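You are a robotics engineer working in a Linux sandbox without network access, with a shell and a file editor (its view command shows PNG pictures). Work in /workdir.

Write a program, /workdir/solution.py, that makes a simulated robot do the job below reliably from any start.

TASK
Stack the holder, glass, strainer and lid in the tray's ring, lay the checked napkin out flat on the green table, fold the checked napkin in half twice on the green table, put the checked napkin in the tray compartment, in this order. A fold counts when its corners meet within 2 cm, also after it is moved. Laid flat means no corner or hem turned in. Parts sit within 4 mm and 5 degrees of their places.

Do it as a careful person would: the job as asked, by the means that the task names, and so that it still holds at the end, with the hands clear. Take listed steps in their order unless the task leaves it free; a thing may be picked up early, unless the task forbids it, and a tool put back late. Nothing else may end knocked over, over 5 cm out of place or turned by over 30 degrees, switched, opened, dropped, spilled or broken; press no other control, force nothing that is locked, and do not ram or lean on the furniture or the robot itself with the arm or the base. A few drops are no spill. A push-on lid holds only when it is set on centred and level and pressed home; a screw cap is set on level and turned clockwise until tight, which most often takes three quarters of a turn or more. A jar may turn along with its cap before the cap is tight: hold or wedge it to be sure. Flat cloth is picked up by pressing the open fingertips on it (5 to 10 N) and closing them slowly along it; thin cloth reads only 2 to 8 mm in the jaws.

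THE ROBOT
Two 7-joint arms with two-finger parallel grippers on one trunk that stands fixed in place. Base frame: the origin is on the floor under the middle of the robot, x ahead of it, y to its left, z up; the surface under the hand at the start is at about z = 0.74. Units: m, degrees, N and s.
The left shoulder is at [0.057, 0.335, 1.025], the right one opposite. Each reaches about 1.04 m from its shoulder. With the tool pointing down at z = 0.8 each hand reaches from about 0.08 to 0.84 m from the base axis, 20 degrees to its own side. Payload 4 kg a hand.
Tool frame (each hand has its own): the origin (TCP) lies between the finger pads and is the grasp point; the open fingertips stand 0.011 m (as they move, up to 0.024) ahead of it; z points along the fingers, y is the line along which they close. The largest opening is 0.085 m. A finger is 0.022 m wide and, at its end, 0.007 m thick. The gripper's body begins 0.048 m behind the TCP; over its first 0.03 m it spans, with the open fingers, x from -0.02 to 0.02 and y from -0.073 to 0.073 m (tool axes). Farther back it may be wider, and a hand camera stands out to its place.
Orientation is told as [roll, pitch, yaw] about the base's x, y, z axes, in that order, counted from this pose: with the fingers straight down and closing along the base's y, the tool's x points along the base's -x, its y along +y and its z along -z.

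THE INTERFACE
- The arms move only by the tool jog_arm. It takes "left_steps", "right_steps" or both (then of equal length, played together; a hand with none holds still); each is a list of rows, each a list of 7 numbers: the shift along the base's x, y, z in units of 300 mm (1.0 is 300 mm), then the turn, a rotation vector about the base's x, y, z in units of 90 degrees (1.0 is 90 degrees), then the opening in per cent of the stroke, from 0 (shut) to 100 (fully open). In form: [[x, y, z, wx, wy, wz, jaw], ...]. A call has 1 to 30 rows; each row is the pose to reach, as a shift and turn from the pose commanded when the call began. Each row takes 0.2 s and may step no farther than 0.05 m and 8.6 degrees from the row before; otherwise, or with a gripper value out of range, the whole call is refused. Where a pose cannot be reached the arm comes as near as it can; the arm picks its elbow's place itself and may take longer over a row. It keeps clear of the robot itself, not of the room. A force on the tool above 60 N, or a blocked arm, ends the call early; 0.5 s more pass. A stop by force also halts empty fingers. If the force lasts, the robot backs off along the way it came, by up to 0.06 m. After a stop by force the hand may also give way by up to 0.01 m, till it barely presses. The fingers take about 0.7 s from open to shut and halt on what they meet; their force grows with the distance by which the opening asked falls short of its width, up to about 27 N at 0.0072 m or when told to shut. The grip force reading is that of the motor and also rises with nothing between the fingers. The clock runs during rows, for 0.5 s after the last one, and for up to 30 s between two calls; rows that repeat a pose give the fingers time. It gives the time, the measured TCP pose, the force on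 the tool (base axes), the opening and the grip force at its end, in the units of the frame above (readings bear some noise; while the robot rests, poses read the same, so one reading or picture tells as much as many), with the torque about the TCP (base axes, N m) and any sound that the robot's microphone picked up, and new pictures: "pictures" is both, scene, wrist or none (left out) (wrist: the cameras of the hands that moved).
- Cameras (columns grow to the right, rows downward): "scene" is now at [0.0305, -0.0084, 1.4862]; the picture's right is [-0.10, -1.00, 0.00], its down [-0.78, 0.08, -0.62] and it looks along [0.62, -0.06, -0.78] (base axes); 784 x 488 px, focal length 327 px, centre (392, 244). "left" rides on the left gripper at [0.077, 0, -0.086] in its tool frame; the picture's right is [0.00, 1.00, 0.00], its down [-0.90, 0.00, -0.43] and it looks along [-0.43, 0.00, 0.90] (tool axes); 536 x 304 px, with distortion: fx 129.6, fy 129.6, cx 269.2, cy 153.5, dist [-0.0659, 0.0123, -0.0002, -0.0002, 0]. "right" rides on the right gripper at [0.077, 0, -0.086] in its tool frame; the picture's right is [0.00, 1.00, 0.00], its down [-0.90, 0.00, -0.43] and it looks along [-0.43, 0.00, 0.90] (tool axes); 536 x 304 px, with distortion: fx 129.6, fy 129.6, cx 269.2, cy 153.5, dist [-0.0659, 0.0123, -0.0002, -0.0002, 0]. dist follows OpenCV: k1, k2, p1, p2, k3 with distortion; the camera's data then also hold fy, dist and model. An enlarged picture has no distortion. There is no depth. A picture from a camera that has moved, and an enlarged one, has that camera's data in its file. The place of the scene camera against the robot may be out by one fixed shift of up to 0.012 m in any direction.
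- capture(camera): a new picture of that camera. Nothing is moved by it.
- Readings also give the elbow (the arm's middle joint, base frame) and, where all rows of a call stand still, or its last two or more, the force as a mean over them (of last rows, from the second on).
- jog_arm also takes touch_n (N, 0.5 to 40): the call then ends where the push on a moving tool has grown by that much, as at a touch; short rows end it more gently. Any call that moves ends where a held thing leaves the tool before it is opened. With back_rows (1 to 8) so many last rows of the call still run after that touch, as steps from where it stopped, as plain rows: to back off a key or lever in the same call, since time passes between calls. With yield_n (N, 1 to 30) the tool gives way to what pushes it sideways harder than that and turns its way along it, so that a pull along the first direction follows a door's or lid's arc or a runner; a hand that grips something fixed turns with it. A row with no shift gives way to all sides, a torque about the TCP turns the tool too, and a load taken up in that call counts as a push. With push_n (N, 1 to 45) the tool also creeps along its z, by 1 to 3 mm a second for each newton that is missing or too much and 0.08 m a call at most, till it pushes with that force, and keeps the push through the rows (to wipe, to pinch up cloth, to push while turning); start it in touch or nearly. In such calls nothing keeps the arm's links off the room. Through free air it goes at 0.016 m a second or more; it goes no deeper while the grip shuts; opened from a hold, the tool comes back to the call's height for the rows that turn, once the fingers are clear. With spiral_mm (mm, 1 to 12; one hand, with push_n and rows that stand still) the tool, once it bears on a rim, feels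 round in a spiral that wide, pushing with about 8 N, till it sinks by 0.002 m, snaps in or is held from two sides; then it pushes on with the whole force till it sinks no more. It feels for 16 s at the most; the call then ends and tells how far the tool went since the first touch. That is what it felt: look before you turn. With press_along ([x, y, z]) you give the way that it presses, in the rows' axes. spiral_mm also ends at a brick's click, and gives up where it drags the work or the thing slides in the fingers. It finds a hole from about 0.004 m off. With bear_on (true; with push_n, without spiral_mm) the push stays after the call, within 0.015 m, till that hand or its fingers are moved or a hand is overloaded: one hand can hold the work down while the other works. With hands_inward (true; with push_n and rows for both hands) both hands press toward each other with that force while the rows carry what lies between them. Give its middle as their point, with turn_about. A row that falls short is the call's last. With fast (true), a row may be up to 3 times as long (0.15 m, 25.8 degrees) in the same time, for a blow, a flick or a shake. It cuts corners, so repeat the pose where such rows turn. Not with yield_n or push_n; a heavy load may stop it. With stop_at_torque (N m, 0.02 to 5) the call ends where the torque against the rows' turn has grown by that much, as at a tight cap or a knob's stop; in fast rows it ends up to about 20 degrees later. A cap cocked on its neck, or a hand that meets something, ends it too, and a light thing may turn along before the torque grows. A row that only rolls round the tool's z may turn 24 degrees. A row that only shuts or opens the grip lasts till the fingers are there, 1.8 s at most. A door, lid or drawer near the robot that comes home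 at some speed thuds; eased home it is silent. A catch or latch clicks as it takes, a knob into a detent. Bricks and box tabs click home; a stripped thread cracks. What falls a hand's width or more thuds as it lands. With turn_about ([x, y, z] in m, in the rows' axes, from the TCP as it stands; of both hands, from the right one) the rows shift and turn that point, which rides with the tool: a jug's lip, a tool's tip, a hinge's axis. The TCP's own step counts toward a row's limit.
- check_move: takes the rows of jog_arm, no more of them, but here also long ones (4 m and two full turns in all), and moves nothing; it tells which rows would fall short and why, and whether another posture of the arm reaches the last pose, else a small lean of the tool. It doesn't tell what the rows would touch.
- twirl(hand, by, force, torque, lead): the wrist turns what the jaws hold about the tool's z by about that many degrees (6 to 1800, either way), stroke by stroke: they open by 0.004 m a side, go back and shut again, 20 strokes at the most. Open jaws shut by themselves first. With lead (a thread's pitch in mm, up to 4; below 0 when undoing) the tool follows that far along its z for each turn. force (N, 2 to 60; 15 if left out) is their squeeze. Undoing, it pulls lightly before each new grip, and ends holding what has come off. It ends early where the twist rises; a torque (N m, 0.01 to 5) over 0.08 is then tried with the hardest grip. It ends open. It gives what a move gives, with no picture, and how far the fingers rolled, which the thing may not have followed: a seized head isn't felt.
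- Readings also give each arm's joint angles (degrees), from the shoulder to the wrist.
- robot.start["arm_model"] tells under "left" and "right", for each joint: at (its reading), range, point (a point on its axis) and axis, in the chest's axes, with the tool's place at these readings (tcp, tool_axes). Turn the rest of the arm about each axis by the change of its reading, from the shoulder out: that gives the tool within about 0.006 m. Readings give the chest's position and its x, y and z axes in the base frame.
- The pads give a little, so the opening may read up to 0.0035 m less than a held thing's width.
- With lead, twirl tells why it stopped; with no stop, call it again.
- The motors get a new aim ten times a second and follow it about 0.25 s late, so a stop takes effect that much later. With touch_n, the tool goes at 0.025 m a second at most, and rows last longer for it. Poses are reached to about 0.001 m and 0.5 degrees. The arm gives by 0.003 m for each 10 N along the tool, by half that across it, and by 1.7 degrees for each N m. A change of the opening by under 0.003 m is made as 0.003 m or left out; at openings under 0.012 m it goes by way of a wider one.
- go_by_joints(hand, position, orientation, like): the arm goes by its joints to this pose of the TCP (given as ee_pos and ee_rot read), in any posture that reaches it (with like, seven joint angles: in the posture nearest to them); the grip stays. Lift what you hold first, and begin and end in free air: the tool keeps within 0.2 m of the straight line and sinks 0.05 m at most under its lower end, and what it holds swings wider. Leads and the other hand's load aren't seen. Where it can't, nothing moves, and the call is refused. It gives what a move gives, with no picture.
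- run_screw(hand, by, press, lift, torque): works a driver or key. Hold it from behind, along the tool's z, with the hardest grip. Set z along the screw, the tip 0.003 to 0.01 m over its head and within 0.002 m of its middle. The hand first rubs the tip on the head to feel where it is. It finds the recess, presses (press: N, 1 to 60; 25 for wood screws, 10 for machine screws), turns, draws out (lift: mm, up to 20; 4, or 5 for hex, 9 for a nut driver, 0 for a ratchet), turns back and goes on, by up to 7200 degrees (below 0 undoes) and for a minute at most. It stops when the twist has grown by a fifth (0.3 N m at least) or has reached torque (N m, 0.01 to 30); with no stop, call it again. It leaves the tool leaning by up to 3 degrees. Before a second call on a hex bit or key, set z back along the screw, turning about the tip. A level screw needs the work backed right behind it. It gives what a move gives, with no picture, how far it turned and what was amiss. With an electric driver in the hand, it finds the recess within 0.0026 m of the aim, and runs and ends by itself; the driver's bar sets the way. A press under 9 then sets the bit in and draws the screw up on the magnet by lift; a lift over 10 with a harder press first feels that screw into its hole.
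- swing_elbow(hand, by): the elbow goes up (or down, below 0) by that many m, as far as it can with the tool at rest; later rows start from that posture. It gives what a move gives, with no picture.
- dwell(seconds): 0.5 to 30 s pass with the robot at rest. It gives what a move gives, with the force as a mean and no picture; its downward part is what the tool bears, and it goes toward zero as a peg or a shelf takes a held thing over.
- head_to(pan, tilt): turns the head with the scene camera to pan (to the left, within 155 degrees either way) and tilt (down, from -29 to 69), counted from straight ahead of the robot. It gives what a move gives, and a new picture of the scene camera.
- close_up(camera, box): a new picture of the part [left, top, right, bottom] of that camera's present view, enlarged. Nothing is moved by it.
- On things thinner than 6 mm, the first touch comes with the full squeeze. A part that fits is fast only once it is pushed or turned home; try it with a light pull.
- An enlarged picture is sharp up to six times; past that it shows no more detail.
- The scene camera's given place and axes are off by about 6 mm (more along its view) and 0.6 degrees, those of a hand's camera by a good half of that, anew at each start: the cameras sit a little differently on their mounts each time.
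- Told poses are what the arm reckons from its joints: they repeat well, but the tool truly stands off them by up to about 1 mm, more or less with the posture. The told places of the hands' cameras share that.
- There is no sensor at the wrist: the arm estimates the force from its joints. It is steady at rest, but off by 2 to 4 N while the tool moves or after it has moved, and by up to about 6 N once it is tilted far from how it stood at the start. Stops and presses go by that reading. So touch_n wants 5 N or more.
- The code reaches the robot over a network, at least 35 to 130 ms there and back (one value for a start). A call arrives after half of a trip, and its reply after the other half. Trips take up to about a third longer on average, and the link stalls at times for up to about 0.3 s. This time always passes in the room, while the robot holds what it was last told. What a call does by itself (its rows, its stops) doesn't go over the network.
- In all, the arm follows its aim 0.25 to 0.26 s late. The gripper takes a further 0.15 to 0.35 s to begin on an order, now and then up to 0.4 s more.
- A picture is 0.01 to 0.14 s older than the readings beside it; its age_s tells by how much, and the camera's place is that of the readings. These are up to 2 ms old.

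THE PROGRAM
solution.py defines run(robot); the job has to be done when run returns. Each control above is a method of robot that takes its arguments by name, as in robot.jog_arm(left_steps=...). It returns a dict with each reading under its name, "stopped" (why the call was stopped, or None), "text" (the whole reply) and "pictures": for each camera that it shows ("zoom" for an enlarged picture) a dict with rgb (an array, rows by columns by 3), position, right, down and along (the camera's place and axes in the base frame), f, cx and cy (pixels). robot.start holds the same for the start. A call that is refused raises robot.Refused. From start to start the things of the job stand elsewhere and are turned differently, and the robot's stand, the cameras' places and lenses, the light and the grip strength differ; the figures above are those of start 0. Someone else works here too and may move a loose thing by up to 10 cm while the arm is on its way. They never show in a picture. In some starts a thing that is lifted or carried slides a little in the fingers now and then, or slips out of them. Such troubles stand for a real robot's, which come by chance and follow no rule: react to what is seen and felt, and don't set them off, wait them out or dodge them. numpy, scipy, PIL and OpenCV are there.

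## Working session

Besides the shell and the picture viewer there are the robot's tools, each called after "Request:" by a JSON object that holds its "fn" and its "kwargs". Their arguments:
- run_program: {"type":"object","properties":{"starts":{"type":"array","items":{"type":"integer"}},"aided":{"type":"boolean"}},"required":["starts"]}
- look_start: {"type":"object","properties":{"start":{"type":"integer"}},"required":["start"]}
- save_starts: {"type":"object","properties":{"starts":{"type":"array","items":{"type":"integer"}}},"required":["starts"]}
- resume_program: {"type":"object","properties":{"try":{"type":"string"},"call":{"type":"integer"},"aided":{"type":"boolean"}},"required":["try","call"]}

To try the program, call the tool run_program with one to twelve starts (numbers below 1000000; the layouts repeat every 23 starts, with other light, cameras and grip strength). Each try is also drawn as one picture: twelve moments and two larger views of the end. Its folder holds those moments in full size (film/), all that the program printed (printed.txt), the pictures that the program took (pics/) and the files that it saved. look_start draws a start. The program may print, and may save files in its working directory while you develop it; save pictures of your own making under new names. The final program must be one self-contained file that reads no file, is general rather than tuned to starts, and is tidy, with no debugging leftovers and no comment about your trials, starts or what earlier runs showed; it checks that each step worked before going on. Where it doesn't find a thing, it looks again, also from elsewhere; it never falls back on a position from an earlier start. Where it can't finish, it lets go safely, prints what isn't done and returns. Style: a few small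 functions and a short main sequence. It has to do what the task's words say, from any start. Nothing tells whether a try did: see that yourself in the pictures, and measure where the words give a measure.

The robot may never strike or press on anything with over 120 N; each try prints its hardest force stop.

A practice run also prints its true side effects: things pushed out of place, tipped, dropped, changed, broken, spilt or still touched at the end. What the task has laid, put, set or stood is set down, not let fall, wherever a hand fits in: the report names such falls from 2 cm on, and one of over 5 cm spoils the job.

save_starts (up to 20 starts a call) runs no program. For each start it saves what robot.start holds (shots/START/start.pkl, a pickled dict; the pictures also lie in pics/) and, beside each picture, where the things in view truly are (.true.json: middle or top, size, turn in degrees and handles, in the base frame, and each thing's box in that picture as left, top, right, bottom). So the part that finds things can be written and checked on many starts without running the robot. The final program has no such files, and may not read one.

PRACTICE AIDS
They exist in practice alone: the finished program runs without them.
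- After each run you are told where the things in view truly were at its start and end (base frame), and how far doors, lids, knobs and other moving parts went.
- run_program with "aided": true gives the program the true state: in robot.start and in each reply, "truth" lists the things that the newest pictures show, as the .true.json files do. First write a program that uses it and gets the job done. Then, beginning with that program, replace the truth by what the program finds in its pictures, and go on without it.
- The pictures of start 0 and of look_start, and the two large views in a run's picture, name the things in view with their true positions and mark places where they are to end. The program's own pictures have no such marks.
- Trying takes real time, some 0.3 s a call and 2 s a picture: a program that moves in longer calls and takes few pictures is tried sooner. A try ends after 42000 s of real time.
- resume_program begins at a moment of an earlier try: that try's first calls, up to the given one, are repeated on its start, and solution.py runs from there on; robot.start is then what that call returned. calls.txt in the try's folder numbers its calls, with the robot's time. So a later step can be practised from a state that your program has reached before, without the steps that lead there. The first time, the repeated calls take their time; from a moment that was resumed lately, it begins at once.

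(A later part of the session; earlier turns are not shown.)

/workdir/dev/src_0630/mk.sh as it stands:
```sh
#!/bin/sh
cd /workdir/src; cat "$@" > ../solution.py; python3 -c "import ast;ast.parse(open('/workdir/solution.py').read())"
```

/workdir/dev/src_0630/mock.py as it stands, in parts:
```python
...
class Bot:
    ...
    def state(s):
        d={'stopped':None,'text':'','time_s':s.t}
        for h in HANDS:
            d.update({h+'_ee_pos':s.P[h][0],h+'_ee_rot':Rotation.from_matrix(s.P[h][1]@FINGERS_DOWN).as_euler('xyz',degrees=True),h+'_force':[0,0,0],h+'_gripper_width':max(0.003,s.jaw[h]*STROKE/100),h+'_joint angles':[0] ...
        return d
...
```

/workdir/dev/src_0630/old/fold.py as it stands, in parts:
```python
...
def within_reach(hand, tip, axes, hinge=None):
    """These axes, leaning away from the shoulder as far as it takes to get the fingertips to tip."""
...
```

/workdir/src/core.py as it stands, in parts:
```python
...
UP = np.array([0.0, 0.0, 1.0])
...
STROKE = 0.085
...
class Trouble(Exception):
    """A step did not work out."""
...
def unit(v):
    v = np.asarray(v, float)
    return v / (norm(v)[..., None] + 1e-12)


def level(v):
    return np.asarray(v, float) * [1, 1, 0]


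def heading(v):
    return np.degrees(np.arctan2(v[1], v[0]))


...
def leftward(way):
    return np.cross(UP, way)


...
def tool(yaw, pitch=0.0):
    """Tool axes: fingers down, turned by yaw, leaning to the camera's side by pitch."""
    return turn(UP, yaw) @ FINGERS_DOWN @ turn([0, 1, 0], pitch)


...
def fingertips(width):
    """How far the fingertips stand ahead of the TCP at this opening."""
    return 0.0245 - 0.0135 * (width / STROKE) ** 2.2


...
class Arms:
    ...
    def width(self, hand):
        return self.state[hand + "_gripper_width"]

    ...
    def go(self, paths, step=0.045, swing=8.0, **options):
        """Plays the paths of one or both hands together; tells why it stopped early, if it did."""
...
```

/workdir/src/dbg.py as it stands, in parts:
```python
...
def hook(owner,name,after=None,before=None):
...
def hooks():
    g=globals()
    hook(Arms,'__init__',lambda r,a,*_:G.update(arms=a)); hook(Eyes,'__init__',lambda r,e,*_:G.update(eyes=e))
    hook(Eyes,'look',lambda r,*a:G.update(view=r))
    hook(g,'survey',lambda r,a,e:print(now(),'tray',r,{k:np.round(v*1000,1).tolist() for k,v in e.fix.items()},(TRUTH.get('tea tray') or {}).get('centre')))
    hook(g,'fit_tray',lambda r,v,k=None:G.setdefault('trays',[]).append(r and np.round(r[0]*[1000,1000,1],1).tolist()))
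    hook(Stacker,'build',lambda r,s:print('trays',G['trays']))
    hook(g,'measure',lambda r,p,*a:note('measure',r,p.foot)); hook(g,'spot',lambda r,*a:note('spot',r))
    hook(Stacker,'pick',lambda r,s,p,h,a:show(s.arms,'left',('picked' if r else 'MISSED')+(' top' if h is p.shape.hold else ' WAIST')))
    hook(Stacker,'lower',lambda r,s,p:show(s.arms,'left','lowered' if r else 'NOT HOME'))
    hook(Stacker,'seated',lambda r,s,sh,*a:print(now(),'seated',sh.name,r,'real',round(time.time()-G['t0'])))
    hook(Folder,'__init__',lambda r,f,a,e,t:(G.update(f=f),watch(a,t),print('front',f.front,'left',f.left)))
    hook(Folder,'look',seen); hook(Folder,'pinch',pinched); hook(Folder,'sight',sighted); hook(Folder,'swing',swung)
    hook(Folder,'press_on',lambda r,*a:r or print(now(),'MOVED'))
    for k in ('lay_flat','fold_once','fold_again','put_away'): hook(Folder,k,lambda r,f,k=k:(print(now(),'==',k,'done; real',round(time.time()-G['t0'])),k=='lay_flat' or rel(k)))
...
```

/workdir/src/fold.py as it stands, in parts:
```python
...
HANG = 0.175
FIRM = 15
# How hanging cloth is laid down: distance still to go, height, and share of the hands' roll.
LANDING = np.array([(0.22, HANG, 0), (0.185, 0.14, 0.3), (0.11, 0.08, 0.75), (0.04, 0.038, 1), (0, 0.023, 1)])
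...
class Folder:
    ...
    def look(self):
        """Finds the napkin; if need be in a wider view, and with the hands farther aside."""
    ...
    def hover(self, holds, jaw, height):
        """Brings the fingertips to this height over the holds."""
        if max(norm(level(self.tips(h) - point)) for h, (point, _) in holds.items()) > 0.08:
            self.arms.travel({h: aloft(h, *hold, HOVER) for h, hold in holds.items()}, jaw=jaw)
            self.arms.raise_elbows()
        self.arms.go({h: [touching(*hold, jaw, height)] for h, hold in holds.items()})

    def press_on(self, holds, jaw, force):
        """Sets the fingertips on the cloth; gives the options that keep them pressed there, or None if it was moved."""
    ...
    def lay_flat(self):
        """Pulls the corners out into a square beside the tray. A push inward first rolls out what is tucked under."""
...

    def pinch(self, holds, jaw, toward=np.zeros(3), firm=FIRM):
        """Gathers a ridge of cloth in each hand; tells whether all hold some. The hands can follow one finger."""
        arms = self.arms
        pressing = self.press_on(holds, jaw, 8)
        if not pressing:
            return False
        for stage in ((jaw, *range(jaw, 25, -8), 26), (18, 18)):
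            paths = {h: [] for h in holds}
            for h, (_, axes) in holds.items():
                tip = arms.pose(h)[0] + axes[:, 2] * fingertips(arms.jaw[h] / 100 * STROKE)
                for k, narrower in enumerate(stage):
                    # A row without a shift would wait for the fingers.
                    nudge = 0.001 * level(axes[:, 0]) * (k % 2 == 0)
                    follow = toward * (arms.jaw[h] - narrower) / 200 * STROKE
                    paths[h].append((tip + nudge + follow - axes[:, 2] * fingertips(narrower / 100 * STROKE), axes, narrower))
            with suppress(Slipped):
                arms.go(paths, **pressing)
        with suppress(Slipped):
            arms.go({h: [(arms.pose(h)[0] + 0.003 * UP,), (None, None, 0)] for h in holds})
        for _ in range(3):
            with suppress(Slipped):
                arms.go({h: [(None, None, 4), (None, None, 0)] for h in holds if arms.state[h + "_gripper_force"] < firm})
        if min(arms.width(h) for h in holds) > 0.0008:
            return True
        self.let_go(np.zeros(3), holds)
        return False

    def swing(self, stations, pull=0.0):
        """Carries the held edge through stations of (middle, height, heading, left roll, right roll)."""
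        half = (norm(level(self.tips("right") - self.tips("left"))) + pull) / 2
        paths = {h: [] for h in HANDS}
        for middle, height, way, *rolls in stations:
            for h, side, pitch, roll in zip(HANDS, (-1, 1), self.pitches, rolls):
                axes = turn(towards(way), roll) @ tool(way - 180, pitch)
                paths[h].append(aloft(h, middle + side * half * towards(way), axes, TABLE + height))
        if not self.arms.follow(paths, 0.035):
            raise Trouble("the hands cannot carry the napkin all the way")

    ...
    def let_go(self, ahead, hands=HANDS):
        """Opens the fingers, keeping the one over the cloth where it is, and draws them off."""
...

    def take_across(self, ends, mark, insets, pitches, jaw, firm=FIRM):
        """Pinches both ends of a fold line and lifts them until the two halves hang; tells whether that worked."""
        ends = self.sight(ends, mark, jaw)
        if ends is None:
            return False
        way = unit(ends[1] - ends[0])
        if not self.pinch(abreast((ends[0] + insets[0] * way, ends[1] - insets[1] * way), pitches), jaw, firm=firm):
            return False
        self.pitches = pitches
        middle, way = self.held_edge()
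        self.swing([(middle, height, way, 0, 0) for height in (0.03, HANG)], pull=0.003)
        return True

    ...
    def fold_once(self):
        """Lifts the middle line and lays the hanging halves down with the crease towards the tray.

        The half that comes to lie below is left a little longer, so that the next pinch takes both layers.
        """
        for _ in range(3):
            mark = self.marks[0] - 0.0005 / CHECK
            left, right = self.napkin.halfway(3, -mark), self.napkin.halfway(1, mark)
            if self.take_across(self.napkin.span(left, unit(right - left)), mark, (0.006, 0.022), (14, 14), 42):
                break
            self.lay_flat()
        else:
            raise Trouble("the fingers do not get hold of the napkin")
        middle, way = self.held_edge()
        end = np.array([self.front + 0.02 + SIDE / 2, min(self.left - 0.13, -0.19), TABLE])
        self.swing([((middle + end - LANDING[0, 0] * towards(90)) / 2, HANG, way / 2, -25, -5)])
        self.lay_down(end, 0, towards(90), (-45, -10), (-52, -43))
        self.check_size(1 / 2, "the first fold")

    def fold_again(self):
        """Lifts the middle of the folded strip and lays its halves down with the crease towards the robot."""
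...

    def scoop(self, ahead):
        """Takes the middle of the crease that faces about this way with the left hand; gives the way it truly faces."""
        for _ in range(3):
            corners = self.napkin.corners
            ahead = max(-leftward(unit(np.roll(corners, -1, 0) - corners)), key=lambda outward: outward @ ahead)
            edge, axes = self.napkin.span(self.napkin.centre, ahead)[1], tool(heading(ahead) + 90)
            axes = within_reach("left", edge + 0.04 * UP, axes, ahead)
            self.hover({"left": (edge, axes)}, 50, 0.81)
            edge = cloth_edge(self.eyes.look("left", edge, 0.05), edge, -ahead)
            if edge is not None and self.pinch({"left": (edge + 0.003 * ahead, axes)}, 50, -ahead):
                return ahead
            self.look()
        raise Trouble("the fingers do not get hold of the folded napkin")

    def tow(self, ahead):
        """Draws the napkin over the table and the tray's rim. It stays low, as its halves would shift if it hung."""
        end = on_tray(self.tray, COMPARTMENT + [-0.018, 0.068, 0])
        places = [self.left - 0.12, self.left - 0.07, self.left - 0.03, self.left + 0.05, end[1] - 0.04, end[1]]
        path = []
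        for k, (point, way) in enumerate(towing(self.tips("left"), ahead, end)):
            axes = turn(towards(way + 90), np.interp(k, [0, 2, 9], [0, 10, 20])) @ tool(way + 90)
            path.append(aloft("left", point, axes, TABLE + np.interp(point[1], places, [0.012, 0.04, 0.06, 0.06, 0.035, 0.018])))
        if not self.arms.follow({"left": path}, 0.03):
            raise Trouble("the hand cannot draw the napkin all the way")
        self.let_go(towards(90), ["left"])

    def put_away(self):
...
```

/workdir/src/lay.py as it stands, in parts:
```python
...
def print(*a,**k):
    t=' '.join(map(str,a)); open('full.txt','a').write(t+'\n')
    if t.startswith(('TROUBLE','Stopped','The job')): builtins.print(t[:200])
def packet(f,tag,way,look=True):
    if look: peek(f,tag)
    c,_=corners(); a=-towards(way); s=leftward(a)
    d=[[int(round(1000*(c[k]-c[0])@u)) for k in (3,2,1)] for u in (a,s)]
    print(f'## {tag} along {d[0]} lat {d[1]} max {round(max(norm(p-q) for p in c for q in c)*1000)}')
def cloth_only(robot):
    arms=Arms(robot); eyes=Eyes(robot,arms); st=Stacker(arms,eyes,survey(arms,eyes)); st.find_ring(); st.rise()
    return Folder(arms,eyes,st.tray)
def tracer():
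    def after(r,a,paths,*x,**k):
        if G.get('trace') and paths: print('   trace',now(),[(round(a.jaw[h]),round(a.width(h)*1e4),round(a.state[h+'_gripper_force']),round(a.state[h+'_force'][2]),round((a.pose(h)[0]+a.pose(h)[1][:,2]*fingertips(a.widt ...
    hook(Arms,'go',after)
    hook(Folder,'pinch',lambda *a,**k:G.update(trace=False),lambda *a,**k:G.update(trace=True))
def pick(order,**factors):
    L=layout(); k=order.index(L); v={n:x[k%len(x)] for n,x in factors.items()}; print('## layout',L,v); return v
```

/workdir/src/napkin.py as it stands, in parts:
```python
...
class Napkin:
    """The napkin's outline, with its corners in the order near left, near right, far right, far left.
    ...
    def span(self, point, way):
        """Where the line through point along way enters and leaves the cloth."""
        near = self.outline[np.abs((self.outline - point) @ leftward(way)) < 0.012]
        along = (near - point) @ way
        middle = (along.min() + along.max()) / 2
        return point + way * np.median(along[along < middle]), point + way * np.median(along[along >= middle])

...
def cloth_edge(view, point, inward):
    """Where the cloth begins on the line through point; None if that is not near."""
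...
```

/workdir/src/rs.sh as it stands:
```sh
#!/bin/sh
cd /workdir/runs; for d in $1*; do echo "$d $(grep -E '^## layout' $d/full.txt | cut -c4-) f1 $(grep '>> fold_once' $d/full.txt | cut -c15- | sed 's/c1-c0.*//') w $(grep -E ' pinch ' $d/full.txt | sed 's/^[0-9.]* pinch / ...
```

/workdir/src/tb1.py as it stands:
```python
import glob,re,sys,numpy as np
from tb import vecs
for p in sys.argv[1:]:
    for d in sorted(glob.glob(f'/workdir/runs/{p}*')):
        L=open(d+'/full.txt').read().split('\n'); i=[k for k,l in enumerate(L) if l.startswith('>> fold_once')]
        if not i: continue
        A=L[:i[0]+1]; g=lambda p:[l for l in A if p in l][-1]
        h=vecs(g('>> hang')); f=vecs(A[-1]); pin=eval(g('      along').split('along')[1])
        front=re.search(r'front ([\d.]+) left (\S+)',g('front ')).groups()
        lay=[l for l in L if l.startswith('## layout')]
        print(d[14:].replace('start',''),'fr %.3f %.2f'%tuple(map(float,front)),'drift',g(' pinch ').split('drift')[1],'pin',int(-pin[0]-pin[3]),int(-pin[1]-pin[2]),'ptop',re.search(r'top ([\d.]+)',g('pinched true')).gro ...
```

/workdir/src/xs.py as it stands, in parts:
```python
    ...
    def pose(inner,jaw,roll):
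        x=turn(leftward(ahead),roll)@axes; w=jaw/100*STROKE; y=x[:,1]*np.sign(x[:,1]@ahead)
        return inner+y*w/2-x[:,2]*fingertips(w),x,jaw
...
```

```bash
cd /workdir/src; python3 - <<'EOF'
s=open('fold.py').read()
a=s.index('    def pinch(self'); b=s.index('    def swing(self')
s=s[:a]+'''    def gather(self, holds, pressing, stages, toward=np.zeros(3)):
        """Shuts the pressing fingers in stages; tells whether all hold some cloth. The hands can follow one finger."""
        arms = self.arms
        for stage in stages:
            paths = {h: [] for h in holds}
            for h, (_, axes) in holds.items():
                tip = arms.pose(h)[0] + axes[:, 2] * fingertips(arms.jaw[h] / 100 * STROKE)
                for k, narrower in enumerate(stage):
                    # A row without a shift would wait for the fingers.
                    nudge = 0.001 * level(axes[:, 0]) * (k % 2 == 0)
                    follow = toward * (arms.jaw[h] - narrower) / 200 * STROKE
                    paths[h].append((tip + nudge + follow - axes[:, 2] * fingertips(narrower / 100 * STROKE), axes, narrower))
            with suppress(Slipped):
                arms.go(paths, **pressing)
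        with suppress(Slipped):
            arms.go({h: [(arms.pose(h)[0] + 0.003 * UP,), (None, None, 0)] for h in holds})
        if min(arms.width(h) for h in holds) > 0.0008:
            return True
        self.let_go(np.zeros(3), holds)
        return False

    def pinch(self, holds, jaw, firm):
        """Gathers a ridge of cloth in each hand. Fingers that have halted with less than the firm force shut anew."""
        pressing = self.press_on(holds, jaw, 8)
        if not (pressing and self.gather(holds, pressing, ((jaw, *range(jaw, 25, -8), 26), (18, 18)))):
            return False
        for _ in range(3):
            with suppress(Slipped):
                self.arms.go({h: [(None, None, 4), (None, None, 0)] for h in holds if self.arms.state[h + "_gripper_force"] < firm})
        return True

'''+s[b:]
s=s.replace('pitches, jaw, firm=FIRM):','pitches, jaw, firm):').replace('jaw, firm=firm):','jaw, firm):').replace('(14, 14), 42):','(14, 14), 42, 15):').replace('FIRM = 15\n','')
a=s.index('    def scoop(self'); b=s.index('    def tow(self')
s=s[:a]+'''    def scoop(self, ahead):
        """Takes the middle of the crease that faces about this way with the left hand; gives the way it truly faces.

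        One finger presses behind the crease and draws back, which raises the crease for the other finger to pass under.
        """
        for _ in range(3):
            corners = self.napkin.corners
            ahead = max(-leftward(unit(np.roll(corners, -1, 0) - corners)), key=lambda outward: outward @ ahead)
            edge, axes = self.napkin.span(self.napkin.centre, ahead)[1], tool(heading(ahead) + 90)
            axes = within_reach("left", edge + 0.04 * UP, axes, ahead)
            self.hover({"left": (edge, axes)}, 50, 0.81)
            edge = cloth_edge(self.eyes.look("left", edge, 0.05), edge, -ahead)
            holds = edge is not None and {"left": (edge - 0.0055 * ahead, axes)}
            pressing = holds and self.press_on(holds, 34, 8)
            if pressing:
                self.arms.go({"left": [(), (), (self.arms.pose("left")[0] - 0.012 * ahead,)]}, step=0.003, **pressing)
                if self.gather(holds, pressing, ((26, 26), (18, 18), (10, 10)), -ahead):
                    return ahead
            self.look()
        raise Trouble("the fingers do not get hold of the folded napkin")

'''+s[b:]
open('fold.py','w').write(s)
s=open('dbg.py').read()
s=s.replace("hook(Folder,'pinch',pinched)","hook(Folder,'gather',pinched)"); open('dbg.py','w').write(s)
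s=open('lay.py').read()
s=s.replace("hook(Folder,'pinch',lambda *a,**k:G.update(trace=False),lambda *a,**k:G.update(trace=True))","hook(Folder,'gather',lambda *a,**k:G.update(trace=False),lambda *a,**k:G.update(trace=True))").replace("round((a.pose(h)[0]+a.pose(h)[1][:,2]*fingertips(a.width(h)))[2]*1000-740,1)","round(float((a.pose(h)[0]+a.pose(h)[1][:,2]*fingertips(a.width(h)))[2]*1000-740),1)")
open('lay.py','w').write(s)
EOF
cat > xe.py <<'EOF'
def dev(robot):
    v=pick([7,8,9,12,2,1,13,3,14,15,16,18],roll=[43,57],dx=[0,0,2,2],side=[0,25,-25]); tracer()
    f=cloth_only(robot); f.lay_flat(); f.fold_once(); pi,ld,ga=f.pinch,f.lay_down,f.gather
    f.pinch=lambda holds,*a:pi({h:(p+[v['dx']/(1000 if h=='right' else 2000),0,0],x) for h,(p,x) in holds.items()},*a)
    f.lay_down=lambda end,way,ahead,first,last:ld(end+[0.003*(v['roll']-43),0,0],way,ahead,first,(v['roll'],)*2)
    def g3(holds,*a):
        r=ga(holds,*a)
        if len(holds)==1: packet(f,'scooped',180,False)
        return r
    f.gather=g3
    try: f.fold_again()
    finally: packet(f,'fold2',180,False)
    sp=Napkin.span; Napkin.span=lambda n,p,w:sp(n,p-leftward(w)*v['side']/1000,w)
    try: f.put_away()
    finally: packet(f,'final',85,False)
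EOF
./mk.sh $(cat ALL) dbg.py lay.py xe.py; python3 -c "print([[s for s in range(207,230) if s%23==L][0] for L in [7,8,9,12,2,1,13,3,14,15,16,18]])"
```

```text
[214, 215, 216, 219, 209, 208, 220, 210, 221, 222, 223, 225]
```

Request:
{"fn": "run_program", "kwargs": {"starts": [214,215,216,219,209,208,220,210,221,222,223,225], "aided": true}}

```text
start 214: the program ran to its end; ended at 176 s after 105 calls; force stops 0; side effects: none; picture: runs/088_start214/film.png
truly, at the start (base frame, m): glass holder middle [0.737, 0.384, 0.781], turned 103.0 degrees; tea glass middle [0.612, 0.44, 0.795], turned 26.0 degrees; tea strainer middle [0.5, 0.398, 0.783], turned -90.0 degrees; strainer lid middle [0.416, 0.385, 0.766], turned 75.0 degrees; checked napkin middle [0.581, -0.125, 0.751], its own corners [[0.513, 0.02, 0.741], [0.383, -0.137, 0.741], [0.66, -0.237, 0.741], [0.778, -0.106, 0.741]], 57% lying open; green table top [0.715, 0.11, 0.74], turned -90.0 degrees; tray compartment top [0.528, 0.195, 0.746], turned -90.0 degrees; narrow board middle [0.58, 0.4, 0.746], turned -90.0 degrees; tea tray middle [0.58, 0.195, 0.75], turned -90.0 degrees
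truly, at the end (base frame, m): glass holder middle [0.737, 0.384, 0.781], turned 103.0 degrees; tea glass middle [0.612, 0.44, 0.795], turned 26.0 degrees; tea strainer middle [0.5, 0.398, 0.783], turned -90.0 degrees; strainer lid middle [0.416, 0.385, 0.766], turned 75.0 degrees; checked napkin middle [0.527, 0.198, 0.749], its own corners [[0.448, 0.12, 0.747], [0.457, 0.123, 0.751], [0.455, 0.123, 0.749], [0.449, 0.12, 0.747]], 27% lying open; green table top [0.715, 0.11, 0.74], turned -90.0 degrees; tray compartment top [0.528, 0.195, 0.746], turned -90.0 degrees; narrow board middle [0.58, 0.4, 0.746], turned -90.0 degrees; tea tray middle [0.58, 0.195, 0.75], turned -90.0 degrees

start 215: the program ran to its end; ended at 159 s after 102 calls; force stops 0; side effects: none; picture: runs/088_start215/film.png
truly, at the start (base frame, m): glass holder middle [0.71, 0.41, 0.781], turned -175.0 degrees; tea glass middle [0.607, 0.386, 0.795], turned -93.0 degrees; tea strainer middle [0.524, 0.389, 0.783], turned -93.0 degrees; strainer lid middle [0.405, 0.379, 0.764], turned -83.0 degrees; checked napkin middle [0.64, -0.091, 0.752], its own corners [[0.557, 0.015, 0.741], [0.445, -0.126, 0.741], [0.732, -0.193, 0.741], [0.834, -0.049, 0.741]], 56% lying open; green table top [0.715, 0.11, 0.74], turned -90.0 degrees; tray compartment top [0.528, 0.195, 0.746], turned -90.0 degrees; narrow board middle [0.579, 0.387, 0.746], turned -93.0 degrees; tea tray middle [0.58, 0.195, 0.75], turned -90.0 degrees
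truly, at the end (base frame, m): glass holder middle [0.71, 0.41, 0.781], turned -175.0 degrees; tea glass middle [0.607, 0.386, 0.795], turned -93.0 degrees; tea strainer middle [0.524, 0.389, 0.783], turned -93.0 degrees; strainer lid middle [0.405, 0.379, 0.764], turned -83.0 degrees; checked napkin middle [0.507, 0.187, 0.752], its own corners [[0.427, 0.119, 0.747], [0.448, 0.118, 0.749], [0.456, 0.101, 0.752], [0.434, 0.1, 0.752]], 26% lying open; green table top [0.715, 0.11, 0.74], turned -90.0 degrees; tray compartment top [0.528, 0.195, 0.746], turned -90.0 degrees; narrow board middle [0.579, 0.387, 0.746], turned -93.0 degrees; tea tray middle [0.58, 0.195, 0.75], turned -90.0 degrees

start 216: the program ran to its end; ended at 151 s after 101 calls; force stops 0; side effects: none; picture: runs/088_start216/film.png
truly, at the start (base frame, m): glass holder middle [0.715, 0.295, 0.781], turned 126.0 degrees; tea glass middle [0.617, 0.291, 0.795], turned -89.0 degrees; tea strainer middle [0.509, 0.339, 0.783], turned -1.0 degrees; strainer lid middle [0.416, 0.312, 0.764], turned -89.0 degrees; checked napkin middle [0.666, -0.23, 0.751], its own corners [[0.591, -0.117, 0.74], [0.469, -0.248, 0.741], [0.751, -0.339, 0.741], [0.862, -0.201, 0.741]], 56% lying open; green table top [0.715, 0.01, 0.74], turned -90.0 degrees; tray compartment top [0.528, 0.095, 0.746], turned -90.0 degrees; tea tray middle [0.58, 0.095, 0.75], turned -90.0 degrees; narrow board middle [0.589, 0.291, 0.746], turned -89.0 degrees
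truly, at the end (base frame, m): glass holder middle [0.715, 0.295, 0.781], turned 126.0 degrees; tea glass middle [0.617, 0.291, 0.795], turned -89.0 degrees; tea strainer middle [0.509, 0.339, 0.783], turned -1.0 degrees; strainer lid middle [0.416, 0.312, 0.764], turned -89.0 degrees; checked napkin middle [0.545, 0.103, 0.749], its own corners [[0.463, 0.031, 0.747], [0.472, 0.03, 0.75], [0.473, 0.028, 0.749], [0.464, 0.029, 0.747]], 27% lying open; green table top [0.715, 0.01, 0.74], turned -90.0 degrees; tray compartment top [0.528, 0.095, 0.746], turned -90.0 degrees; narrow board middle [0.589, 0.291, 0.746], turned -89.0 degrees; tea tray middle [0.58, 0.095, 0.75], turned -90.0 degrees

start 219: the program ran to its end; ended at 155 s after 101 calls; force stops 0; side effects: none; picture: runs/088_start219/film.png
truly, at the start (base frame, m): glass holder middle [0.774, 0.299, 0.781], turned 52.0 degrees; tea glass middle [0.666, 0.276, 0.795], turned 157.0 degrees; tea strainer middle [0.568, 0.302, 0.783], turned -88.0 degrees; strainer lid middle [0.478, 0.36, 0.763], turned 128.0 degrees; checked napkin middle [0.677, -0.258, 0.752], its own corners [[0.564, -0.18, 0.74], [0.504, -0.352, 0.741], [0.796, -0.327, 0.741], [0.849, -0.158, 0.741]], 57% lying open; green table top [0.765, 0.01, 0.74], turned -90.0 degrees; tray compartment top [0.578, 0.095, 0.746], turned -90.0 degrees; narrow board middle [0.623, 0.304, 0.746], turned -88.0 degrees; tea tray middle [0.63, 0.095, 0.75], turned -90.0 degrees
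truly, at the end (base frame, m): glass holder middle [0.774, 0.299, 0.781], turned 52.0 degrees; tea glass middle [0.666, 0.276, 0.795], turned 157.0 degrees; tea strainer middle [0.568, 0.302, 0.783], turned -88.0 degrees; strainer lid middle [0.478, 0.36, 0.763], turned 128.0 degrees; checked napkin middle [0.585, 0.096, 0.751], its own corners [[0.52, 0.007, 0.747], [0.517, 0.037, 0.751], [0.533, 0.005, 0.749], [0.521, 0.002, 0.747]], 26% lying open; green table top [0.765, 0.01, 0.74], turned -90.0 degrees; tray compartment top [0.577, 0.096, 0.746], turned -90.0 degrees; narrow board middle [0.623, 0.304, 0.746], turned -88.0 degrees; tea tray middle [0.63, 0.096, 0.75], turned -90.0 degrees

start 209: the program ran to its end; ended at 118 s after 81 calls; force stops 0; side effects: none; picture: runs/088_start209/film.png
truly, at the start (base frame, m): glass holder middle [0.749, 0.306, 0.781], turned 66.0 degrees; tea glass middle [0.658, 0.25, 0.795], turned -90.0 degrees; tea strainer middle [0.575, 0.25, 0.783], turned -90.0 degrees; strainer lid middle [0.496, 0.31, 0.763], turned -103.0 degrees; checked napkin middle [0.634, -0.294, 0.752], its own corners [[0.567, -0.177, 0.741], [0.437, -0.3, 0.741], [0.71, -0.409, 0.741], [0.832, -0.28, 0.741]], 56% lying open; green table top [0.765, -0.04, 0.74], turned -90.0 degrees; tray compartment top [0.578, 0.045, 0.746], turned -90.0 degrees; tea tray middle [0.63, 0.045, 0.75], turned -90.0 degrees; narrow board middle [0.63, 0.25, 0.746], turned -90.0 degrees
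truly, at the end (base frame, m): glass holder middle [0.749, 0.306, 0.781], turned 66.0 degrees; tea glass middle [0.658, 0.25, 0.795], turned -90.0 degrees; tea strainer middle [0.575, 0.25, 0.783], turned -90.0 degrees; strainer lid middle [0.496, 0.31, 0.763], turned -103.0 degrees; checked napkin middle [0.628, -0.245, 0.749], its own corners [[0.683, -0.346, 0.741], [0.685, -0.349, 0.743], [0.738, -0.211, 0.744], [0.663, -0.2, 0.749]], 30% lying open; green table top [0.765, -0.04, 0.74], turned -90.0 degrees; tray compartment top [0.578, 0.045, 0.746], turned -90.0 degrees; tea tray middle [0.63, 0.045, 0.75], turned -90.0 degrees; narrow board middle [0.63, 0.25, 0.746], turned -90.0 degrees
TROUBLE the second fold has not come out even

start 208: the program ran to its end; ended at 232 s after 137 calls; force stops 0; side effects: none; picture: runs/088_start208/film.png
truly, at the start (base frame, m): glass holder middle [0.712, 0.372, 0.774], turned 6.0 degrees; tea glass middle [0.578, 0.415, 0.795], turned -13.0 degrees; tea strainer middle [0.47, 0.384, 0.783], turned -90.0 degrees; strainer lid middle [0.389, 0.403, 0.766], turned 74.0 degrees; checked napkin middle [0.562, -0.107, 0.751], its own corners [[0.485, 0.031, 0.741], [0.366, -0.135, 0.741], [0.649, -0.214, 0.741], [0.757, -0.072, 0.741]], 57% lying open; green table top [0.665, 0.11, 0.74], turned -90.0 degrees; tray compartment top [0.478, 0.195, 0.746], turned -90.0 degrees; narrow board middle [0.525, 0.384, 0.746], turned -90.0 degrees; tea tray middle [0.53, 0.195, 0.75], turned -90.0 degrees
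truly, at the end (base frame, m): glass holder middle [0.712, 0.372, 0.774], turned 6.0 degrees; tea glass middle [0.578, 0.415, 0.795], turned -13.0 degrees; tea strainer middle [0.47, 0.384, 0.783], turned -90.0 degrees; strainer lid middle [0.389, 0.403, 0.766], turned 74.0 degrees; checked napkin middle [0.671, -0.253, 0.744], its own corners [[0.757, -0.315, 0.741], [0.755, -0.315, 0.744], [0.759, -0.306, 0.745], [0.762, -0.31, 0.741]], 27% lying open; green table top [0.665, 0.11, 0.74], turned -90.0 degrees; tray compartment top [0.478, 0.195, 0.746], turned -90.0 degrees; tea tray middle [0.53, 0.195, 0.75], turned -90.0 degrees; narrow board middle [0.525, 0.384, 0.746], turned -90.0 degrees
TROUBLE the fingers do not get hold of the folded napkin

start 220: the program ran to its end; ended at 158 s after 104 calls; force stops 0; side effects: none; picture: runs/088_start220/film.png
truly, at the start (base frame, m): glass holder middle [0.77, 0.455, 0.781], turned 69.0 degrees; tea glass middle [0.665, 0.453, 0.795], turned -23.0 degrees; tea strainer middle [0.564, 0.425, 0.783], turned 158.0 degrees; strainer lid middle [0.464, 0.401, 0.766], turned 140.0 degrees; checked napkin middle [0.675, -0.157, 0.751], its own corners [[0.626, -0.03, 0.74], [0.479, -0.138, 0.741], [0.734, -0.281, 0.741], [0.873, -0.17, 0.741]], 57% lying open; green table top [0.765, 0.11, 0.74], turned -90.0 degrees; tray compartment top [0.578, 0.195, 0.746], turned -90.0 degrees; narrow board middle [0.628, 0.409, 0.746], turned -86.0 degrees; tea tray middle [0.63, 0.195, 0.75], turned -90.0 degrees
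truly, at the end (base frame, m): glass holder middle [0.77, 0.455, 0.781], turned 69.0 degrees; tea glass middle [0.665, 0.453, 0.795], turned -23.0 degrees; tea strainer middle [0.564, 0.425, 0.783], turned 158.0 degrees; strainer lid middle [0.464, 0.401, 0.766], turned 140.0 degrees; checked napkin middle [0.567, 0.195, 0.751], its own corners [[0.485, 0.128, 0.747], [0.49, 0.128, 0.751], [0.494, 0.113, 0.749], [0.49, 0.119, 0.747]], 26% lying open; green table top [0.765, 0.11, 0.74], turned -90.0 degrees; tray compartment top [0.578, 0.195, 0.746], turned -90.0 degrees; narrow board middle [0.628, 0.409, 0.746], turned -86.0 degrees; tea tray middle [0.63, 0.195, 0.75], turned -90.0 degrees

start 210: the program ran to its end; ended at 147 s after 99 calls; force stops 0; side effects: none; picture: runs/088_start210/film.png
truly, at the start (base frame, m): glass holder middle [0.725, 0.345, 0.781], turned -28.0 degrees; tea glass middle [0.616, 0.324, 0.795], turned -86.0 degrees; tea strainer middle [0.533, 0.319, 0.783], turned -86.0 degrees; strainer lid middle [0.447, 0.345, 0.766], turned 120.0 degrees; checked napkin middle [0.639, -0.208, 0.752], its own corners [[0.576, -0.089, 0.74], [0.441, -0.213, 0.741], [0.714, -0.323, 0.741], [0.837, -0.195, 0.741]], 56% lying open; green table top [0.715, 0.01, 0.74], turned -90.0 degrees; tray compartment top [0.528, 0.095, 0.746], turned -90.0 degrees; narrow board middle [0.588, 0.322, 0.746], turned -86.0 degrees; tea tray middle [0.58, 0.095, 0.75], turned -90.0 degrees
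truly, at the end (base frame, m): glass holder middle [0.725, 0.345, 0.781], turned -28.0 degrees; tea glass middle [0.616, 0.324, 0.795], turned -86.0 degrees; tea strainer middle [0.533, 0.319, 0.783], turned -86.0 degrees; strainer lid middle [0.447, 0.345, 0.766], turned 120.0 degrees; checked napkin middle [0.504, 0.101, 0.749], its own corners [[0.429, 0.022, 0.747], [0.441, 0.019, 0.755], [0.442, 0.02, 0.75], [0.429, 0.019, 0.748]], 27% lying open; green table top [0.715, 0.01, 0.74], turned -90.0 degrees; tray compartment top [0.527, 0.096, 0.746], turned -90.0 degrees; narrow board middle [0.588, 0.322, 0.746], turned -86.0 degrees; tea tray middle [0.58, 0.096, 0.75], turned -90.0 degrees

start 221: the program ran to its end; ended at 153 s after 103 calls; force stops 0; side effects: none; picture: runs/088_start221/film.png
truly, at the start (base frame, m): glass holder middle [0.764, 0.26, 0.781], turned -87.0 degrees; tea glass middle [0.672, 0.261, 0.795], turned -87.0 degrees; tea strainer middle [0.589, 0.257, 0.783], turned -87.0 degrees; strainer lid middle [0.481, 0.268, 0.766], turned 101.0 degrees; checked napkin middle [0.684, -0.291, 0.752], its own corners [[0.587, -0.195, 0.741], [0.495, -0.349, 0.741], [0.787, -0.382, 0.741], [0.871, -0.226, 0.741]], 57% lying open; green table top [0.765, -0.04, 0.74], turned -90.0 degrees; tray compartment top [0.578, 0.045, 0.746], turned -90.0 degrees; narrow board middle [0.644, 0.259, 0.746], turned -87.0 degrees; tea tray middle [0.63, 0.045, 0.75], turned -90.0 degrees
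truly, at the end (base frame, m): glass holder middle [0.764, 0.26, 0.781], turned -87.0 degrees; tea glass middle [0.672, 0.261, 0.795], turned -87.0 degrees; tea strainer middle [0.589, 0.257, 0.783], turned -87.0 degrees; strainer lid middle [0.481, 0.268, 0.766], turned 101.0 degrees; checked napkin middle [0.59, 0.05, 0.749], its own corners [[0.504, -0.016, 0.747], [0.508, -0.016, 0.749], [0.516, -0.02, 0.749], [0.506, -0.019, 0.747]], 26% lying open; green table top [0.765, -0.04, 0.74], turned -90.0 degrees; tray compartment top [0.577, 0.046, 0.746], turned -90.0 degrees; narrow board middle [0.644, 0.259, 0.746], turned -87.0 degrees; tea tray middle [0.63, 0.046, 0.75], turned -90.0 degrees

start 222: the program ran to its end; ended at 153 s after 99 calls; force stops 0; side effects: none; picture: runs/088_start222/film.png
truly, at the start (base frame, m): glass holder middle [0.69, 0.277, 0.781], turned -94.0 degrees; tea glass middle [0.608, 0.27, 0.795], turned 1.0 degrees; tea strainer middle [0.516, 0.293, 0.783], turned -94.0 degrees; strainer lid middle [0.441, 0.298, 0.766], turned -94.0 degrees; checked napkin middle [0.603, -0.328, 0.752], its own corners [[0.53, -0.214, 0.74], [0.406, -0.346, 0.741], [0.685, -0.437, 0.741], [0.799, -0.302, 0.741]], 57% lying open; green table top [0.715, -0.04, 0.74], turned -90.0 degrees; tray compartment top [0.528, 0.045, 0.746], turned -90.0 degrees; narrow board middle [0.571, 0.29, 0.746], turned -94.0 degrees; tea tray middle [0.58, 0.045, 0.75], turned -90.0 degrees
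truly, at the end (base frame, m): glass holder middle [0.69, 0.277, 0.781], turned -94.0 degrees; tea glass middle [0.608, 0.27, 0.795], turned 1.0 degrees; tea strainer middle [0.516, 0.293, 0.783], turned -94.0 degrees; strainer lid middle [0.441, 0.298, 0.766], turned -94.0 degrees; checked napkin middle [0.54, 0.056, 0.749], its own corners [[0.467, -0.028, 0.747], [0.481, -0.03, 0.75], [0.491, -0.033, 0.75], [0.477, -0.036, 0.747]], 27% lying open; green table top [0.715, -0.04, 0.74], turned -90.0 degrees; tray compartment top [0.527, 0.046, 0.746], turned -90.0 degrees; narrow board middle [0.571, 0.29, 0.746], turned -94.0 degrees; tea tray middle [0.58, 0.046, 0.75], turned -90.0 degrees
TROUBLE the napkin does not lie folded in the compartment

start 223: the program ran to its end; ended at 161 s after 104 calls; force stops 0; side effects: none; picture: runs/088_start223/film.png
truly, at the start (base frame, m): glass holder middle [0.771, 0.412, 0.78], turned 177.0 degrees; tea glass middle [0.633, 0.53, 0.769], turned -175.0 degrees; tea strainer middle [0.545, 0.398, 0.783], turned -89.0 degrees; strainer lid middle [0.461, 0.374, 0.766], turned 121.0 degrees; checked napkin middle [0.626, -0.146, 0.752], its own corners [[0.54, -0.042, 0.741], [0.433, -0.187, 0.741], [0.721, -0.245, 0.741], [0.818, -0.098, 0.741]], 56% lying open; green table top [0.715, 0.11, 0.74], turned -90.0 degrees; tray compartment top [0.528, 0.195, 0.746], turned -90.0 degrees; narrow board middle [0.6, 0.399, 0.746], turned -89.0 degrees; tea tray middle [0.58, 0.195, 0.75], turned -90.0 degrees
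truly, at the end (base frame, m): glass holder middle [0.771, 0.412, 0.78], turned 177.0 degrees; tea glass middle [0.633, 0.53, 0.769], turned -175.0 degrees; tea strainer middle [0.545, 0.398, 0.783], turned -89.0 degrees; strainer lid middle [0.461, 0.374, 0.766], turned 121.0 degrees; checked napkin middle [0.504, 0.205, 0.749], its own corners [[0.425, 0.133, 0.747], [0.43, 0.128, 0.752], [0.438, 0.128, 0.749], [0.427, 0.127, 0.747]], 27% lying open; green table top [0.715, 0.11, 0.74], turned -90.0 degrees; tray compartment top [0.528, 0.195, 0.746], turned -90.0 degrees; narrow board middle [0.6, 0.399, 0.746], turned -89.0 degrees; tea tray middle [0.58, 0.195, 0.75], turned -90.0 degrees

start 225: the program ran to its end; ended at 150 s after 100 calls; force stops 0; side effects: none; picture: runs/088_start225/film.png
truly, at the start (base frame, m): glass holder middle [0.75, 0.275, 0.779], turned -130.0 degrees; tea glass middle [0.632, 0.266, 0.795], turned -11.0 degrees; tea strainer middle [0.518, 0.256, 0.783], turned -95.0 degrees; strainer lid middle [0.443, 0.262, 0.766], turned -95.0 degrees; checked napkin middle [0.634, -0.264, 0.751], its own corners [[0.577, -0.142, 0.741], [0.436, -0.257, 0.741], [0.7, -0.382, 0.741], [0.832, -0.264, 0.741]], 56% lying open; green table top [0.715, -0.04, 0.74], turned -90.0 degrees; tray compartment top [0.528, 0.045, 0.746], turned -90.0 degrees; narrow board middle [0.572, 0.251, 0.746], turned -95.0 degrees; tea tray middle [0.58, 0.045, 0.75], turned -90.0 degrees
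truly, at the end (base frame, m): glass holder middle [0.75, 0.275, 0.779], turned -130.0 degrees; tea glass middle [0.632, 0.266, 0.795], turned -11.0 degrees; tea strainer middle [0.518, 0.256, 0.783], turned -95.0 degrees; strainer lid middle [0.443, 0.262, 0.766], turned -95.0 degrees; checked napkin middle [0.55, 0.052, 0.75], its own corners [[0.476, -0.027, 0.748], [0.485, -0.027, 0.754], [0.486, -0.025, 0.752], [0.475, -0.028, 0.749]], 26% lying open; green table top [0.715, -0.04, 0.74], turned -90.0 degrees; tray compartment top [0.528, 0.045, 0.746], turned -90.0 degrees; narrow board middle [0.572, 0.251, 0.746], turned -95.0 degrees; tea tray middle [0.58, 0.045, 0.75], turned -90.0 degrees
TROUBLE the napkin does not lie folded in the compartment
```

```bash
cd /workdir/src; sed -i 's/(fold2|final)/(fold2|scooped|final)/' rs.sh; ./rs.sh 088
```

```text
088_start208 layout 1 {'roll': 57, 'dx': 0, 'side': -25} f1 c3-c0 [-1, -3, -1] c2-c1 [2, 1, 0]  w [2@12, 2@41] [24@42, 52@11] False [(0.026, 0.2, 0.0)] False [(0.026, 0.0, 0.3)] False [(0.026, 0.0, 0.3)] 
      fold2 along [6, 4, 0] lat [4, 8, 0] max 10|scooped along [6, 3, -2] lat [5, 9, 1] max 10|scooped along [6, 3, -2] lat [5, 9, 1] max 10|scooped along [5, 2, -2] lat [5, 9, 0] max 10|final along [-5, -9, 0] lat [5, 1, -2] max 10|TROUBLE the fingers do not get hold of the folded napkin|
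088_start209 layout 2 {'roll': 43, 'dx': 0, 'side': 25} f1 c3-c0 [4, -3, 0] c2-c1 [15, -3, -2]  w [19@43, 16@43] [29@11, 19@16] 
      fold2 along [-20, 55, 2] lat [146, 135, -3] max 151|TROUBLE the second fold has not come out even|
088_start210 layout 3 {'roll': 57, 'dx': 2, 'side': 25} f1 c3-c0 [-2, -3, -1] c2-c1 [1, 0, -1]  w [2@44, 2@43] [36@5, 52@9] [32@30] 
      fold2 along [6, 7, 5] lat [-2, 11, 6] max 14|scooped along [6, 6, 6] lat [-1, 12, 7] max 14|final along [3, 1, 2] lat [0, 13, 12] max 15|
088_start214 layout 7 {'roll': 43, 'dx': 0, 'side': 0} f1 c3-c0 [5, -3, 0] c2-c1 [6, 1, -1]  w [21@41, 36@4] [21@37, 27@42] [53@7] 
      fold2 along [2, 3, 0] lat [0, 0, 3] max 5|scooped along [3, 3, 2] lat [1, 1, 4] max 6|final along [0, -4, -4] lat [1, 7, 9] max 10|
088_start215 layout 8 {'roll': 57, 'dx': 0, 'side': 25} f1 c3-c0 [1, -1, 0] c2-c1 [8, 2, 0]  w [2@35, 2@36] [2@7, 36@10] [16@30] 
      fold2 along [65, 63, 61] lat [17, 30, 21] max 70|scooped along [70, 69, 66] lat [17, 28, 20] max 74|final along [18, 15, -1] lat [9, 30, 21] max 34|
088_start216 layout 9 {'roll': 43, 'dx': 2, 'side': -25} f1 c3-c0 [1, -3, 0] c2-c1 [2, 0, -1]  w [27@5, 19@28] [49@4, 57@6] [35@19] 
      fold2 along [8, 10, 9] lat [1, 9, 4] max 14|scooped along [8, 9, 9] lat [2, 9, 5] max 13|final along [2, 2, 0] lat [1, 10, 9] max 11|
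088_start219 layout 12 {'roll': 57, 'dx': 2, 'side': 0} f1 c3-c0 [-1, -8, -1] c2-c1 [2, 1, -2]  w [21@26, 21@27] [49@5, 35@26] [63@3] 
      fold2 along [12, 10, 7] lat [1, 8, -1] max 13|scooped along [13, 10, -9] lat [3, 9, 1] max 22|final along [5, 1, -30] lat [1, 13, -6] max 36|
088_start220 layout 13 {'roll': 43, 'dx': 2, 'side': 0} f1 c3-c0 [1, -5, 0] c2-c1 [3, 1, -3]  w [21@32, 21@33] [73@10, 46@4] [21@13] 
      fold2 along [13, 19, 17] lat [5, 10, 10] max 22|scooped along [12, 18, 16] lat [5, 11, 11] max 21|final along [9, 14, 0] lat [6, 10, 5] max 18|
088_start221 layout 14 {'roll': 43, 'dx': 0, 'side': -25} f1 c3-c0 [-5, -2, -1] c2-c1 [1, 0, -1]  w [2@41, 2@40] [24@41, 59@5] [33@31] 
      fold2 along [13, 13, 9] lat [5, 13, 1] max 18|scooped along [13, 13, 10] lat [5, 14, 2] max 19|final along [3, 3, 0] lat [2, 12, 4] max 13|
088_start222 layout 15 {'roll': 57, 'dx': 0, 'side': 0} f1 c3-c0 [0, -7, 0] c2-c1 [3, 0, -1]  w [25@4, 2@22] [28@21, 48@5] [31@15] 
      fold2 along [16, 17, 12] lat [8, 20, 7] max 26|scooped along [16, 17, 12] lat [9, 20, 8] max 26|final along [7, 3, 1] lat [11, 24, 14] max 25|TROUBLE the napkin does not lie folded in the compartment|
088_start223 layout 16 {'roll': 43, 'dx': 2, 'side': 25} f1 c3-c0 [1, -10, 1] c2-c1 [2, 1, -4]  w [19@21, 32@3] [53@4, 67@3] [79@2] 
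      fold2 along [10, 12, 9] lat [3, 11, 1] max 17|scooped along [10, 13, 10] lat [3, 11, 2] max 17|final along [6, 4, 5] lat [3, 13, 5] max 14|
088_start225 layout 18 {'roll': 57, 'dx': 2, 'side': -25} f1 c3-c0 [0, -5, 0] c2-c1 [0, 2, -1]  w [2@33, 2@33] [35@10, 32@33] [29@34] 
      fold2 along [3, 1, 3] lat [-4, 7, 4] max 12|scooped along [3, 1, 3] lat [-3, 7, 5] max 11|final along [1, -3, -1] lat [-1, 10, 9] max 12|TROUBLE the napkin does not lie folded in the compartment|
```

```bash
cd /workdir/src; python3 tb.py 088 | cut -c1-200; python3 tb1.py 088 | cut -c1-200; for n in 208 219; do echo == $n; awk '/== fold_again/{p=1} p' ../runs/088_start$n/full.txt | grep -vE 'true \[|along \[-?[0-9]+\.|>> |seen' | sed 's/, (30.*//' | cut -c1-150 | head -8; done
```

```text
088_208 f1y [-3  1] top 0.755 0.767 w [24, 48] 42 pin [-146, 141, 141, -144] hang dz [-4 -5] dy [0 4] sep 11 f2 al [6 4] 0 fin  10
088_210 f1y [-3  0] top 0.754 0.769 w [36, 52] 9 pin [-142, 141, 141, -142] hang dz [-6 -7] dy [-1  6] sep 6 f2 al [6 2] 5 fin  15
088_214 f1y [-3  1] top 0.755 0.768 w [21, 27] 42 pin [-146, 136, 142, -142] hang dz [-1 -6] dy [-4 -2] sep 17 f2 al [2 3] 0 fin  10
088_215 f1y [-1  2] top 0.754 0.764 w [20, 32] 10 pin [-142, 138, 144, -140] hang dz [-4 -6] dy [-5  2] sep 25 f2 al [65  2] 61 fin  34
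088_216 f1y [-3  0] top 0.754 0.769 w [24, 57] 28 pin [-144, 146, 147, -143] hang dz [-6 -4] dy [0 8] sep 19 f2 al [8 1] 9 fin  11
088_219 f1y [-8  1] top 0.754 0.762 w [24, 35] 27 pin [-143, 140, 140, -142] hang dz [-5 -3] dy [-6  7] sep 16 f2 al [12  3] 7 fin  36
088_220 f1y [-5  1] top 0.755 0.764 w [21, 38] 33 pin [-142, 148, 149, -141] hang dz [-8 -6] dy [ 0 -1] sep 17 f2 al [13  2] 17 fin  18
088_221 f1y [-2  0] top 0.754 0.766 w [24, 29] 41 pin [-140, 141, 140, -144] hang dz [-8 -5] dy [-1 11] sep 27 f2 al [13  4] 9 fin  13
088_222 f1y [-7  0] top 0.755 0.765 w [28, 48] 22 pin [-143, 141, 143, -143] hang dz [-8 -7] dy [ 3 11] sep 24 f2 al [16  5] 12 fin  25
088_223 f1y [-10   1] top 0.755 0.764 w [29, 65] 22 pin [-143, 142, 142, -142] hang dz [-6 -4] dy [-1 10] sep 12 f2 al [10  3] 9 fin  14
088_225 f1y [-5  2] top 0.754 0.768 w [32, 29] 34 pin [-142, 143, 142, -140] hang dz [-4 -4] dy [-1  5] sep 31 f2 al [ 3 -2] 3 fin  12
088_208 fr 0.322 0.08 drift  [0.6, -0.5] pin 3 -5 ptop 0.758 g 42 hang [ 0 -3 -3] [ 0 -1  2] f1 [-1 -3] [2 1] top 0.755 
088_209 fr 0.422 -0.07 drift  [1.3, 0.5] pin -2 -5 ptop 0.758 g 42 hang [ 2 -6 -4] [  1 -10   9] f1 [ 4 -3] [15 -3] top 0.767 
088_210 fr 0.370 -0.02 drift  [0.2, 0.4] pin 2 -5 ptop 0.759 g 43 hang [-1 -1 -3] [-1 -1  1] f1 [-2 -3] [1 0] top 0.754 
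088_214 fr 0.372 0.08 drift  [0.2, 0.0] pin 5 -11 ptop 0.761 g 41 hang [-2 -6 -1] [ 0 -5  1] f1 [ 5 -3] [6 1] top 0.755 
088_215 fr 0.372 0.08 drift  [1.4, -0.7] pin 4 -2 ptop 0.763 g 35 hang [-1 -1  0] [-3 -6  2] f1 [ 1 -1] [8 2] top 0.754 
088_216 fr 0.372 -0.02 drift  [1.6, -0.0] pin 4 -3 ptop 0.756 g 28 hang [-1 -2 -1] [-1 -2  1] f1 [ 1 -3] [2 0] top 0.754 
088_219 fr 0.422 -0.02 drift  [1.2, 0.8] pin 3 -12 ptop 0.759 g 27 hang [ 2  3 -4] [ 6  0 -4] f1 [-1 -8] [2 1] top 0.754 
088_220 fr 0.422 0.08 drift  [-0.3, 1.0] pin 5 -7 ptop 0.757 g 33 hang [ 0 -2 -3] [ 0 -2  2] f1 [ 1 -5] [3 1] top 0.755 
088_221 fr 0.422 -0.07 drift  [0.4, 0.7] pin 2 -8 ptop 0.76 g 41 hang [ 1  1 -2] [-1 -1  2] f1 [-5 -2] [1 0] top 0.754 
088_222 fr 0.376 -0.07 drift  [0.5, 0.7] pin 4 -7 ptop 0.766 g 22 hang [-1 -3 -2] [-1 -3 -1] f1 [ 0 -7] [3 0] top 0.755 
088_223 fr 0.372 0.08 drift  [0.6, 0.3] pin 3 -4 ptop 0.762 g 22 hang [-1 -2 -4] [-1 -1  2] f1 [  1 -10] [2 1] top 0.755 
088_225 fr 0.372 -0.07 drift  [0.9, 0.2] pin 3 -4 ptop 0.758 g 34 hang [-1  0 -3] [1 0 2] f1 [ 0 -5] [0 2] top 0.754 
== 208
134.8 == fold_again done; real 969
## fold2 along [6, 4, 0] lat [4, 8, 0] max 10
   trace 149.8 [(26, 208, 1, 9, 5.2)
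   trace 151.4 [(18, 140, 6, 9, 5.8)
   trace 152.4 [(10, 112, 20, 10, 5.8)
154.4   STOP stopped in row 2 (left hand): the held thing left the tool; the commanded pose is now the measured one
154.4   ! stopped in row 2 (left hand): the held thing left the tool; the commanded pose is now the measured one
   trace 156.1 [(30, 260, 0, 0, 40.2)
== 219
119.7 == fold_again done; real 821
## fold2 along [12, 10, 7] lat [1, 8, -1] max 13
   trace 133.7 [(26, 206, 1, 9, 5.0)
   trace 135.2 [(18, 136, 1, 8, 5.4)
   trace 136.1 [(10, 63, 3, 9, 4.9)
   trace 141.9 [(0, 63, 3, 6, 5.0)
141.9 pinch True [(0.0063, 3.4, 6.3)] drift [22.7]
## scooped along [13, 10, -9] lat [3, 9, 1] max 22
```

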